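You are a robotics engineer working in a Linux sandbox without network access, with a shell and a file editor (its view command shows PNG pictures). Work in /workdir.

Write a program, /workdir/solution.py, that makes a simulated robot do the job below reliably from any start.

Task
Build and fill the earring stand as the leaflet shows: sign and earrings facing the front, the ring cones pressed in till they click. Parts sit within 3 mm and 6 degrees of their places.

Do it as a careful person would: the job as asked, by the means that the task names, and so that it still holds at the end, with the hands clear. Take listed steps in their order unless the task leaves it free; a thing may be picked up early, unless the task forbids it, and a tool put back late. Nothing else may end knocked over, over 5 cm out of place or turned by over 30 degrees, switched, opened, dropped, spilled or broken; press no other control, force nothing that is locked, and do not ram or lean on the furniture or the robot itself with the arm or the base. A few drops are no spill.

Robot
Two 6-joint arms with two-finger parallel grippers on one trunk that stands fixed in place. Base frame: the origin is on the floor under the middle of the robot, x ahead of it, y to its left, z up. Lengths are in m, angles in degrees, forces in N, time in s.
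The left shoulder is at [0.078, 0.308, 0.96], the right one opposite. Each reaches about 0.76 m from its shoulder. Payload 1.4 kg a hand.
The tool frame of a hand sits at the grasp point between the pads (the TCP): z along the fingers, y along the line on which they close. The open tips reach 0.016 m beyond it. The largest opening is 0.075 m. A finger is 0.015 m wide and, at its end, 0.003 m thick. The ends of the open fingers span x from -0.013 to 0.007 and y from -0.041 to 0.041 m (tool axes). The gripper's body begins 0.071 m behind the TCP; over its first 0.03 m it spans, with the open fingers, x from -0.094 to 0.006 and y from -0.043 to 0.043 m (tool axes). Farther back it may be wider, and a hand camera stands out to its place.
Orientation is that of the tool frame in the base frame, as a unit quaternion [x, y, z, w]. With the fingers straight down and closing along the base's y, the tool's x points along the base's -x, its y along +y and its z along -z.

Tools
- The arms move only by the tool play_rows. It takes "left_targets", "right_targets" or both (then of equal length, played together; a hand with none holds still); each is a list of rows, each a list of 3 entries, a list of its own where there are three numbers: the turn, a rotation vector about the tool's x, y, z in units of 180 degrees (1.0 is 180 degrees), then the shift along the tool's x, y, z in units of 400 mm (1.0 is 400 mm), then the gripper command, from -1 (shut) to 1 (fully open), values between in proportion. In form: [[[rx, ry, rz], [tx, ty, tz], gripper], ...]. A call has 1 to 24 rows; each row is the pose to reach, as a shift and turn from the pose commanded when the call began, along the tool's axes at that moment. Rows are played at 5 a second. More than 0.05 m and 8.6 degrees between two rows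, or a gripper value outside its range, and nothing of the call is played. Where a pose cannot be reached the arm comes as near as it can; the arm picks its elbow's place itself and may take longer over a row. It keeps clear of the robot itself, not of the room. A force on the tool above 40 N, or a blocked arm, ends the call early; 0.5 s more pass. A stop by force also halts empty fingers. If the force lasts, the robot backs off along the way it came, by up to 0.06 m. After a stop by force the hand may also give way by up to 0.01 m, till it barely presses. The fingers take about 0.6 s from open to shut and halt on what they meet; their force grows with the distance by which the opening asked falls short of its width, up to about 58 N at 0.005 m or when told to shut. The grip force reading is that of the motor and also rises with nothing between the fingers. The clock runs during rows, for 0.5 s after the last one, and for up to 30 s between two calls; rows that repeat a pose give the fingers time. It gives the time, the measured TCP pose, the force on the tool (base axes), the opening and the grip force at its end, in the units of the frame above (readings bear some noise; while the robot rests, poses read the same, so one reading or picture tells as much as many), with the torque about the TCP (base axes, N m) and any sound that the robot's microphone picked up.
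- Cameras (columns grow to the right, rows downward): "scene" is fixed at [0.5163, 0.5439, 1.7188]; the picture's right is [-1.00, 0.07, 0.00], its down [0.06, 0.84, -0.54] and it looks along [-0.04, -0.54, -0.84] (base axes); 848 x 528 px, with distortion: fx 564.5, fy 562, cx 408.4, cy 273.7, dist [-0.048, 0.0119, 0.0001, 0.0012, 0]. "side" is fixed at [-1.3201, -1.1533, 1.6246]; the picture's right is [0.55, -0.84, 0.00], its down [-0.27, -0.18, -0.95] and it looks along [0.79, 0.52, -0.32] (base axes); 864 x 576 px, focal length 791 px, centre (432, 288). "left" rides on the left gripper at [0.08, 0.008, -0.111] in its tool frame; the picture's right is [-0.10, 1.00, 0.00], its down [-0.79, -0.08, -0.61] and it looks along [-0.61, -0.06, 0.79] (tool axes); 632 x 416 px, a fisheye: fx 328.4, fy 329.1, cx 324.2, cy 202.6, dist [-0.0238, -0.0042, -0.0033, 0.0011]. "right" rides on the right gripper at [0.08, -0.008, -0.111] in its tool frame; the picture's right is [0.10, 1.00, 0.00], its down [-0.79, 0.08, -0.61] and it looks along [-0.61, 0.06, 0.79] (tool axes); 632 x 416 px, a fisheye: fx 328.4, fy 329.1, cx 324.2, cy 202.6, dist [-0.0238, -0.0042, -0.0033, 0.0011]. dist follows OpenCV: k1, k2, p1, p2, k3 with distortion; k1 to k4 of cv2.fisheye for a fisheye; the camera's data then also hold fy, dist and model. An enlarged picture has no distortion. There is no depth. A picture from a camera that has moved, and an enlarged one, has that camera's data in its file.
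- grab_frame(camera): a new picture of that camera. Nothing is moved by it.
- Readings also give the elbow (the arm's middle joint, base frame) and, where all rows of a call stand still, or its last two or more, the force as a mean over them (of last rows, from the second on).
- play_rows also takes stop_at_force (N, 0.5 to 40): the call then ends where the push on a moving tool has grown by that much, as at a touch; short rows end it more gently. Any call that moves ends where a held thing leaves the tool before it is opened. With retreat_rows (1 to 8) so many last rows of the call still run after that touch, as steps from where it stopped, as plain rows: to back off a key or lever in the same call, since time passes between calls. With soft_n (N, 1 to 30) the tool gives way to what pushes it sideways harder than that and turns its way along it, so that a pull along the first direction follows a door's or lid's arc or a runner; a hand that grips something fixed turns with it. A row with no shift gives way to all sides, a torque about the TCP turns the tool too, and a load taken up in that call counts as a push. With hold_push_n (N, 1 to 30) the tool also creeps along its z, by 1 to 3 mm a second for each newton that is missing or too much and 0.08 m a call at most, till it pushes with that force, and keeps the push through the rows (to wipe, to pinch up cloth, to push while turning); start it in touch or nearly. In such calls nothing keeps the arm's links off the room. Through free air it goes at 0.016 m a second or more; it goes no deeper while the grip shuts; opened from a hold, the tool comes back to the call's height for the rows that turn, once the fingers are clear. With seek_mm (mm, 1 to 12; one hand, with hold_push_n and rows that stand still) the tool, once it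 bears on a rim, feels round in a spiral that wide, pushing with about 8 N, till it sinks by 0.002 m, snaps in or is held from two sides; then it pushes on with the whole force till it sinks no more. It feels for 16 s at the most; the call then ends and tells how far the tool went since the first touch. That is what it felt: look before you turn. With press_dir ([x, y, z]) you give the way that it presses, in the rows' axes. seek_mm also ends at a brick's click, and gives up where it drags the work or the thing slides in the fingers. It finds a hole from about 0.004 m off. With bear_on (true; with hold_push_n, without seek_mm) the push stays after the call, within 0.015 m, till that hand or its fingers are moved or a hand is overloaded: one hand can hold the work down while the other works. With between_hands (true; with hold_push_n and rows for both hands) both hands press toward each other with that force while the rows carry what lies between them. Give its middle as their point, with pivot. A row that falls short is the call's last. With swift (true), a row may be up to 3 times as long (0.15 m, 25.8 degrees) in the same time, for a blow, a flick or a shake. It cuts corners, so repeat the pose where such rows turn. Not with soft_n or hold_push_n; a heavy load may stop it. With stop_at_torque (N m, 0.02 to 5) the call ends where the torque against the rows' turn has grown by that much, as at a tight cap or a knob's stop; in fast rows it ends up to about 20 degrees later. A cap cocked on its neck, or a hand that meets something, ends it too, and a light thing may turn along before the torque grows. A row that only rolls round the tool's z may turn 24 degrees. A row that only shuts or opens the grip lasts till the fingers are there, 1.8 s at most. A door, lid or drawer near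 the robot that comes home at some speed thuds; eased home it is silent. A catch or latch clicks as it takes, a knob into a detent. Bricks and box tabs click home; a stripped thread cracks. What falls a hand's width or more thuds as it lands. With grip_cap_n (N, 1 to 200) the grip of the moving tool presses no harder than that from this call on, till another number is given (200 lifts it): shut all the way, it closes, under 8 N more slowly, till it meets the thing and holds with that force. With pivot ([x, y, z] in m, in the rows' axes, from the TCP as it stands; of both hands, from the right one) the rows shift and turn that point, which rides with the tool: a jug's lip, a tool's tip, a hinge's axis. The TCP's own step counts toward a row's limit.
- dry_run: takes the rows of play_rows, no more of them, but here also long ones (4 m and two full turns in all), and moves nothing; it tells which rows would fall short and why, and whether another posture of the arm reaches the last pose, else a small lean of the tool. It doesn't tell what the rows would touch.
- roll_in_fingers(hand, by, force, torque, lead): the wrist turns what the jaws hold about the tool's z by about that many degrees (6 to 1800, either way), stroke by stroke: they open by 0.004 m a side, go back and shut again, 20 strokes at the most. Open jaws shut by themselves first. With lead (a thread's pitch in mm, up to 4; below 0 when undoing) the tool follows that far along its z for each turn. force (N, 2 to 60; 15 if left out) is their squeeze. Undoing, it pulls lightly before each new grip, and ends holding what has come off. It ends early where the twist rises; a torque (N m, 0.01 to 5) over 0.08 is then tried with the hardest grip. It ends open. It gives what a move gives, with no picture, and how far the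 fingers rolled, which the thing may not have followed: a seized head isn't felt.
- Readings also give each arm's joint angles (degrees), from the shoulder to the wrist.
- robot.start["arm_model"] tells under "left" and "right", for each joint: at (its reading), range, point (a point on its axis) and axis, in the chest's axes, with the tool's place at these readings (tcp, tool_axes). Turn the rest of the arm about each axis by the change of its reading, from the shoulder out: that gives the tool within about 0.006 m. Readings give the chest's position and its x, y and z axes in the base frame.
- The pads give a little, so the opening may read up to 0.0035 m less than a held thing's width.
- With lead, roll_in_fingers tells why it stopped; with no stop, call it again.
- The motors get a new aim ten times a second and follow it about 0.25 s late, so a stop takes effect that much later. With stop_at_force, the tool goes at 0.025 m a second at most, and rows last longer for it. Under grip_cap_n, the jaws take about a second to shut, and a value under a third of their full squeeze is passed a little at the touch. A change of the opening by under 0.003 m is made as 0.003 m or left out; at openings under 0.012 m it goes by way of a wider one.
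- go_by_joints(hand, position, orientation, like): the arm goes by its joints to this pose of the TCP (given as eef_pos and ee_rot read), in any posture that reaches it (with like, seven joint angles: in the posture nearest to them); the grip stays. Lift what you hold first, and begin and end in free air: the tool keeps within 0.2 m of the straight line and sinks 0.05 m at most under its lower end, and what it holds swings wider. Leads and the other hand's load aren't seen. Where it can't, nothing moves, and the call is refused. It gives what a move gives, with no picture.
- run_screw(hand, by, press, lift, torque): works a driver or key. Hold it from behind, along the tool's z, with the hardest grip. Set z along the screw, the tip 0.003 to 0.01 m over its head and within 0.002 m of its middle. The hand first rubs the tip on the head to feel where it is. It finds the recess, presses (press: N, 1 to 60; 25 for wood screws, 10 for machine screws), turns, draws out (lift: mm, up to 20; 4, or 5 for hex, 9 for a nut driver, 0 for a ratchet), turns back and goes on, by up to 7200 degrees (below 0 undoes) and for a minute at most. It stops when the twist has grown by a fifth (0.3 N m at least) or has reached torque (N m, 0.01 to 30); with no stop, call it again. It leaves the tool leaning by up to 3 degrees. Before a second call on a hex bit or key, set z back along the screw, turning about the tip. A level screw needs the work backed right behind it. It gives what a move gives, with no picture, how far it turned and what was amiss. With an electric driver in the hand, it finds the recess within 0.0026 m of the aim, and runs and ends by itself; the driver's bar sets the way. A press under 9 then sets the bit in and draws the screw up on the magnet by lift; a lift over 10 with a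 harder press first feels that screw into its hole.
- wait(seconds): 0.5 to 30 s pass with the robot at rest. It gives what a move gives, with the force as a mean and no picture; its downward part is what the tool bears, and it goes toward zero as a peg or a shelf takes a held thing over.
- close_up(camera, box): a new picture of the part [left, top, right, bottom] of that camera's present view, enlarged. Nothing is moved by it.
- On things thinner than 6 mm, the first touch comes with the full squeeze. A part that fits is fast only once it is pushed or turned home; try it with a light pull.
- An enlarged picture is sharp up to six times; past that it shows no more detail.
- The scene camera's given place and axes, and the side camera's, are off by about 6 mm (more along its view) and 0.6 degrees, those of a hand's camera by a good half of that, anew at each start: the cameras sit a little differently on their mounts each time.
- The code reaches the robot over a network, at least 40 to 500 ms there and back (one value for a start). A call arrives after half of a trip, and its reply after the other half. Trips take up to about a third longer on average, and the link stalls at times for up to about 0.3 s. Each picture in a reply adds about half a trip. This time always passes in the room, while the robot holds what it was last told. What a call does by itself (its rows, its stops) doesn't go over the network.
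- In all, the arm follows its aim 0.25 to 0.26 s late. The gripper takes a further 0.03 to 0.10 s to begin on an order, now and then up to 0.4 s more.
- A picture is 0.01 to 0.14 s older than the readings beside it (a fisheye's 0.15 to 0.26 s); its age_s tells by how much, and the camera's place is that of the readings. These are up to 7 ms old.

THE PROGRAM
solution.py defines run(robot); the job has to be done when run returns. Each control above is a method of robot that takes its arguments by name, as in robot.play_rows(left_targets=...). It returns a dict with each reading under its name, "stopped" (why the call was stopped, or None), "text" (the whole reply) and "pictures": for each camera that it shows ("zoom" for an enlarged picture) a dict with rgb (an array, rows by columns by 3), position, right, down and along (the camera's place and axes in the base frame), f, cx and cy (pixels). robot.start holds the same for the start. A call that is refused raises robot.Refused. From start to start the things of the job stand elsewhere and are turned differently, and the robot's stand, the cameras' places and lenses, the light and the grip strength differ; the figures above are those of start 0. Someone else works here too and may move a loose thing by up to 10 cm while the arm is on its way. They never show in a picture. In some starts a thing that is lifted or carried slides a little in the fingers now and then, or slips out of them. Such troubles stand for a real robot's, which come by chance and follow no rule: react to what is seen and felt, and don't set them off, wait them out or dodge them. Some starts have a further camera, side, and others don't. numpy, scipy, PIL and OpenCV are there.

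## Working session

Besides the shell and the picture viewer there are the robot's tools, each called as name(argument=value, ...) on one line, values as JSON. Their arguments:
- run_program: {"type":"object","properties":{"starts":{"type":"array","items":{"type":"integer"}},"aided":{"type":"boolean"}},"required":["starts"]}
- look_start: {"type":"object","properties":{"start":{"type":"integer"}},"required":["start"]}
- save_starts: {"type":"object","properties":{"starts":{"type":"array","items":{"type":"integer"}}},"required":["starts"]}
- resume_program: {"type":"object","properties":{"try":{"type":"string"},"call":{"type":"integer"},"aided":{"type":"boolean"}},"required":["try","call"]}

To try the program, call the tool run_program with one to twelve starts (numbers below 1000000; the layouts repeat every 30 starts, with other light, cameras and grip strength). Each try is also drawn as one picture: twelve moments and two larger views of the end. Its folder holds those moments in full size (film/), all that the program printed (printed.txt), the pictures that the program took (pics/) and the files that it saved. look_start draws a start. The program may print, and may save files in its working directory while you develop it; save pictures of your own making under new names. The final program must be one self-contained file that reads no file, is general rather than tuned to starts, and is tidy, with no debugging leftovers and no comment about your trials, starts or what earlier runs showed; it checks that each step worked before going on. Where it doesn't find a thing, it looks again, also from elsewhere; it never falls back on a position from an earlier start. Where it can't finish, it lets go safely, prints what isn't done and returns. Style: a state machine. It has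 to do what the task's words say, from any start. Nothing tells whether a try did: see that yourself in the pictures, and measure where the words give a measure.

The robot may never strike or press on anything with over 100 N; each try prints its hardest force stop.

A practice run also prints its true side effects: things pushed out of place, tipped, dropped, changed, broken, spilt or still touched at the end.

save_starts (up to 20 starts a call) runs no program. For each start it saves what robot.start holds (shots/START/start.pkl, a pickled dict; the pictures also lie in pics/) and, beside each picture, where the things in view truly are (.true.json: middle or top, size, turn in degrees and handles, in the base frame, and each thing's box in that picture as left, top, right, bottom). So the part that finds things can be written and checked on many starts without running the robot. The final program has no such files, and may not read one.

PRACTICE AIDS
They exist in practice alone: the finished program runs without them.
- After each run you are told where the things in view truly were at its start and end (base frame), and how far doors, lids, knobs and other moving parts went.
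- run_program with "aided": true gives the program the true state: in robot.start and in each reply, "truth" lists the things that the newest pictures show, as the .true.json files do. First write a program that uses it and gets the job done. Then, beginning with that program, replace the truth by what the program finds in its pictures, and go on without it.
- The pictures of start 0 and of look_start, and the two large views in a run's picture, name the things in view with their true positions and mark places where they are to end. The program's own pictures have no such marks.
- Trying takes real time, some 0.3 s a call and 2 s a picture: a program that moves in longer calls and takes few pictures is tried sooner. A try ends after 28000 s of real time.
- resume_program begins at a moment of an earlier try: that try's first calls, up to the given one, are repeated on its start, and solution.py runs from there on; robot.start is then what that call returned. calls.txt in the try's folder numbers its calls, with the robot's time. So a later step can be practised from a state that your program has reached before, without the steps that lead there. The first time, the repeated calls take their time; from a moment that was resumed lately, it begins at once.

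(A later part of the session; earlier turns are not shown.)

View /tmp/e48.png

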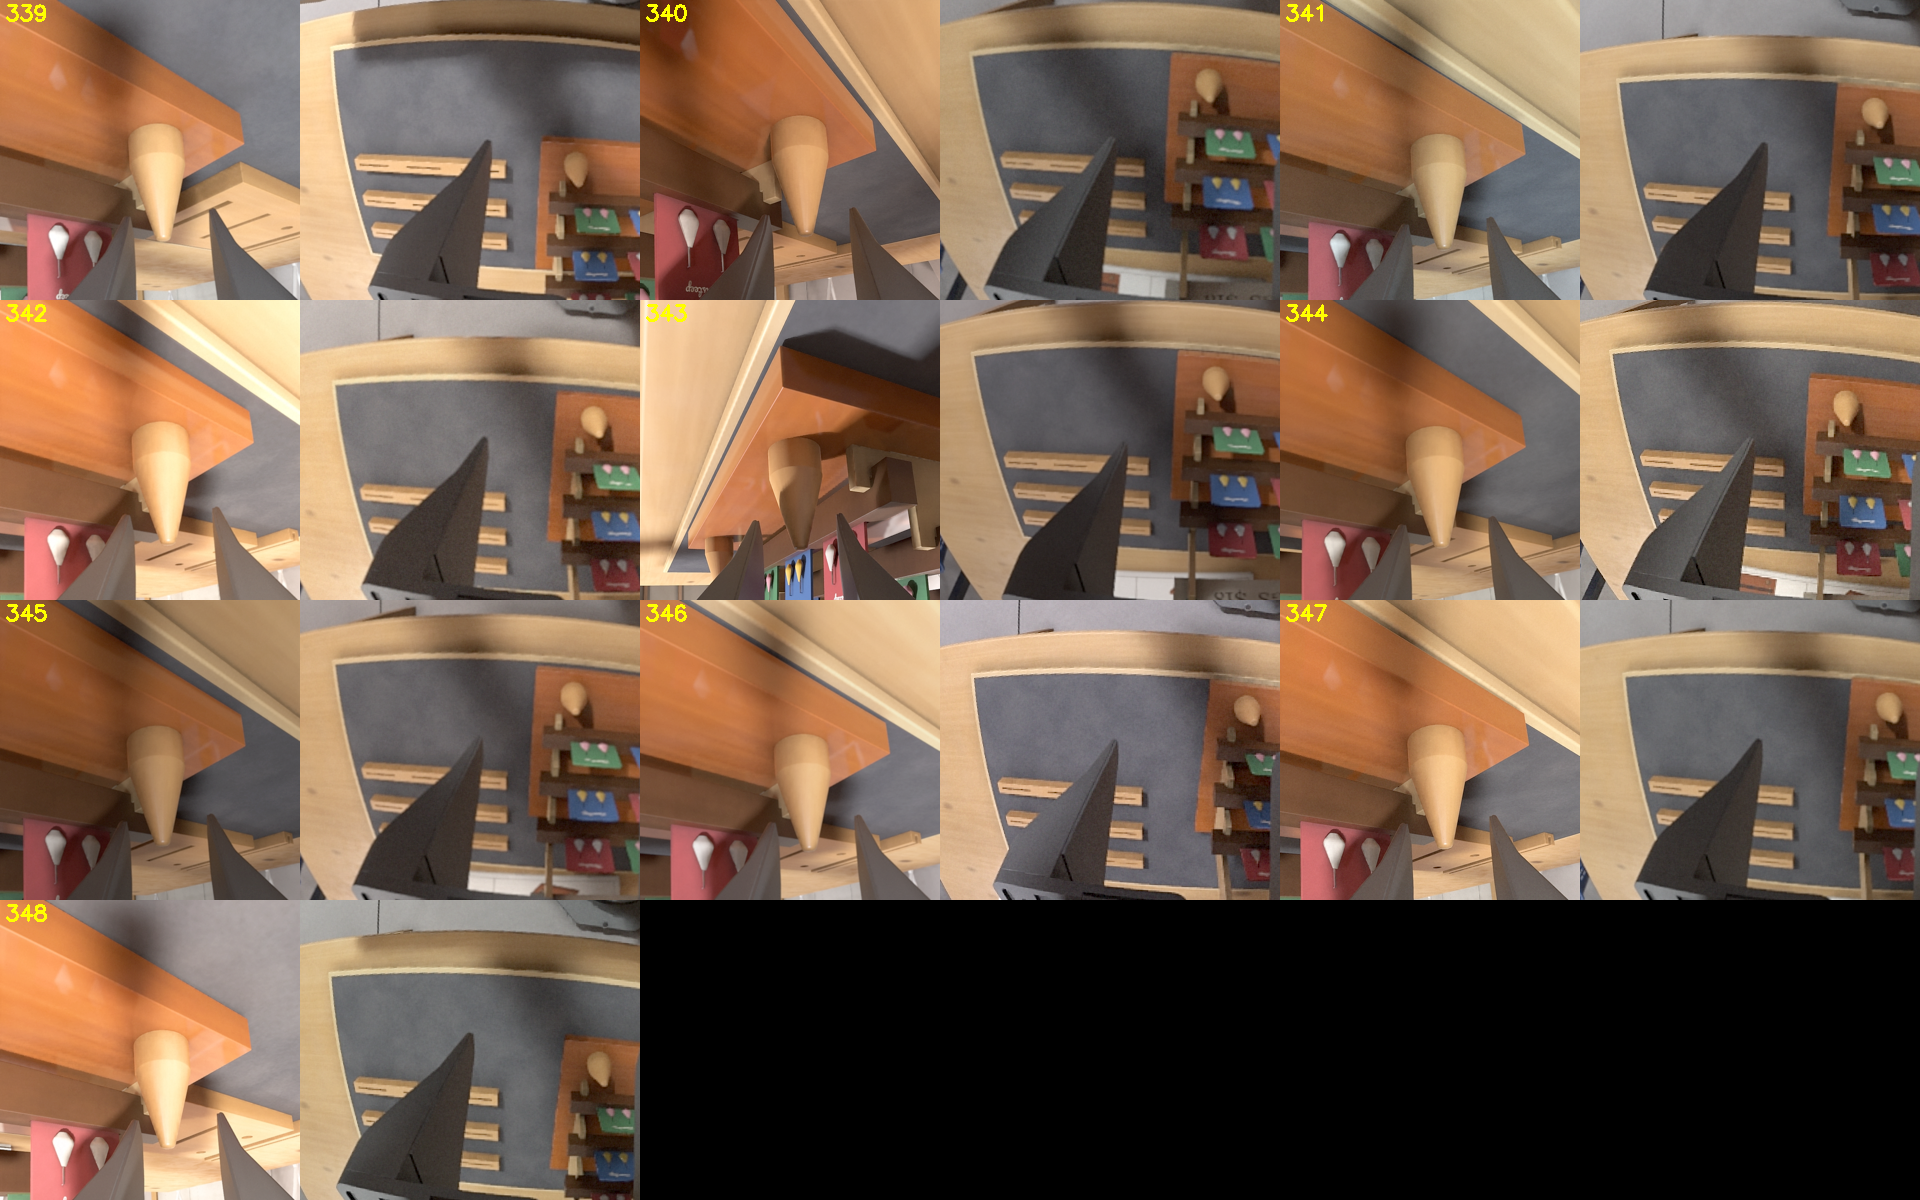

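View /tmp/e49.png

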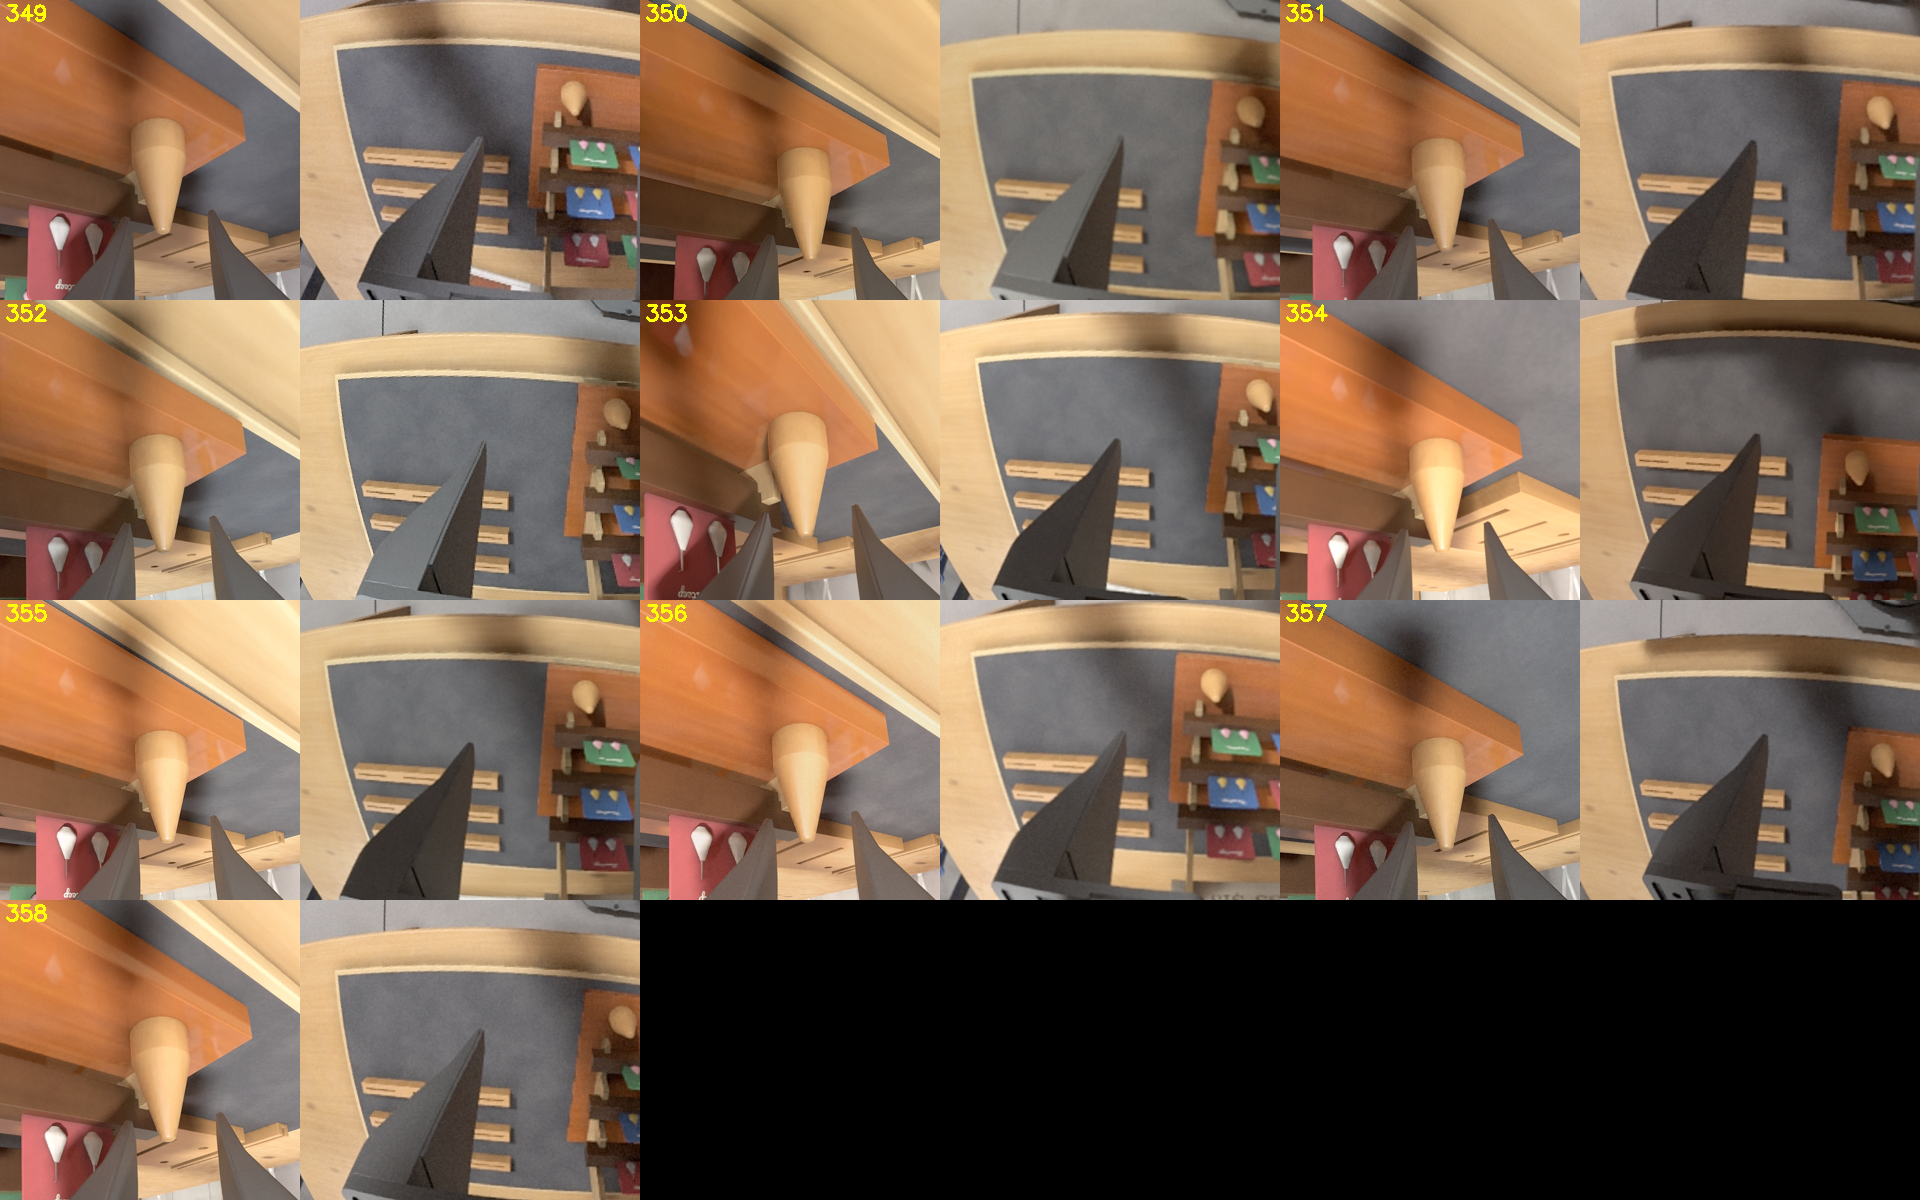

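```bash
cd /workdir && sed -n 1790,1822p solution.py; grep -n -i "sound\|heard" solution.py; echo ---; grep -n "open(\|pickle\|truth\|imwrite\|np.load\|np.save\|__file__" solution.py; grep -n "^import\|^from" solution.py; grep -n "print(" solution.py; grep -n -i "trial\|debug\|start [0-9]\|earlier run" solution.py; cmp solution.py runs/049_start350/solution.py && echo "same as last run"
```

```text
                raise
            arm.push(raised(seat(), kind.depth + 8), arm.grip_pose()[:3, 3], 3 * EZ, 7)
        raise Trouble(f"the {part.name} does not go in")

    def click_in(self, arm, seat):
        """Presses harder and harder till the held part is heard to snap in."""
        for force in (8, 11, 14, 18, 22, 27, 31):
            if "snap" not in arm.heard:
                arm.push(seat, np.zeros(3), -force * EZ, 4, strict=False)
        arm.push(seat, np.zeros(3), -1 * EZ, 4, strict=False)
        return "snap" in arm.heard


# ---------------------------------------------------------------- the job

CARD_ROWS = {"top": ("red", "green", "blue"), "middle": ("blue", "red", "green"), "bottom": ("green", "blue", "red")}
WORKING_DISTANCE = 0.42
VIEWPOINTS = [[(-210, aside, 230, -9) for aside in (110, 350)], [(-130, aside, 240, 5) for aside in (30, 230, 430)]]


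@dataclass(eq=False)
class Seat:
    """A place on the stand, in the frame of the base or of the part in another seat, with the part that is in it."""

    name: str
    kind: Kind
    local: np.ndarray
    support: object = None
    colour: str = None
    part: Part = None

    def takes(self, part):
        return part.kind is self.kind and part.colour == self.colour
791:        self.heard = ""
886:            self.heard += str(reply.get("heard", ""))
1795:        """Presses harder and harder till the held part is heard to snap in."""
1797:            if "snap" not in arm.heard:
1800:        return "snap" in arm.heard
2062:        arm.heard = ""
---
8:import math
9:from collections import namedtuple
10:from contextlib import suppress
11:from dataclasses import dataclass
12:from functools import cached_property, lru_cache
13:from itertools import product
15:import cv2
16:import numpy as np
17:from scipy.spatial import ConvexHull
18:from scipy.spatial.transform import Rotation
1859:                print(f"{state.__name__}: {trouble}")
1875:        print("The kit is not found; nothing is done.")
2110:                print(f"give_up: {trouble}")
2112:        print("Not done: " + (", ".join(empty) or "the last check") + ".")
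2117:        print("The earring stand is built and filled.")
631:        """For each trial step: every mark's best picture edge, as a weight and an offset."""
738:            trial = self.scores(edges @ turned(yaw).T)
739:            score, choice = np.maximum(score, trial), np.where(trial > score, yaw, choice)
1423:        trials = [(max(own, 12) + 13, before)]
1426:            trials.append((Fit([sight], [part], {part: LENGTHWISE}, others, starts=200).evidence, part.local))
1427:        part.local = max(trials, key=lambda pair: pair[0])[1]
1433:        down, trials = -arm.tool[2, :3] * (1, 0, 1), []
1442:                trials.append((fit.evidence, part.local))
1444:        evidence, local = max(trials, key=lambda pair: pair[0], default=(0, before))
same as last run
```

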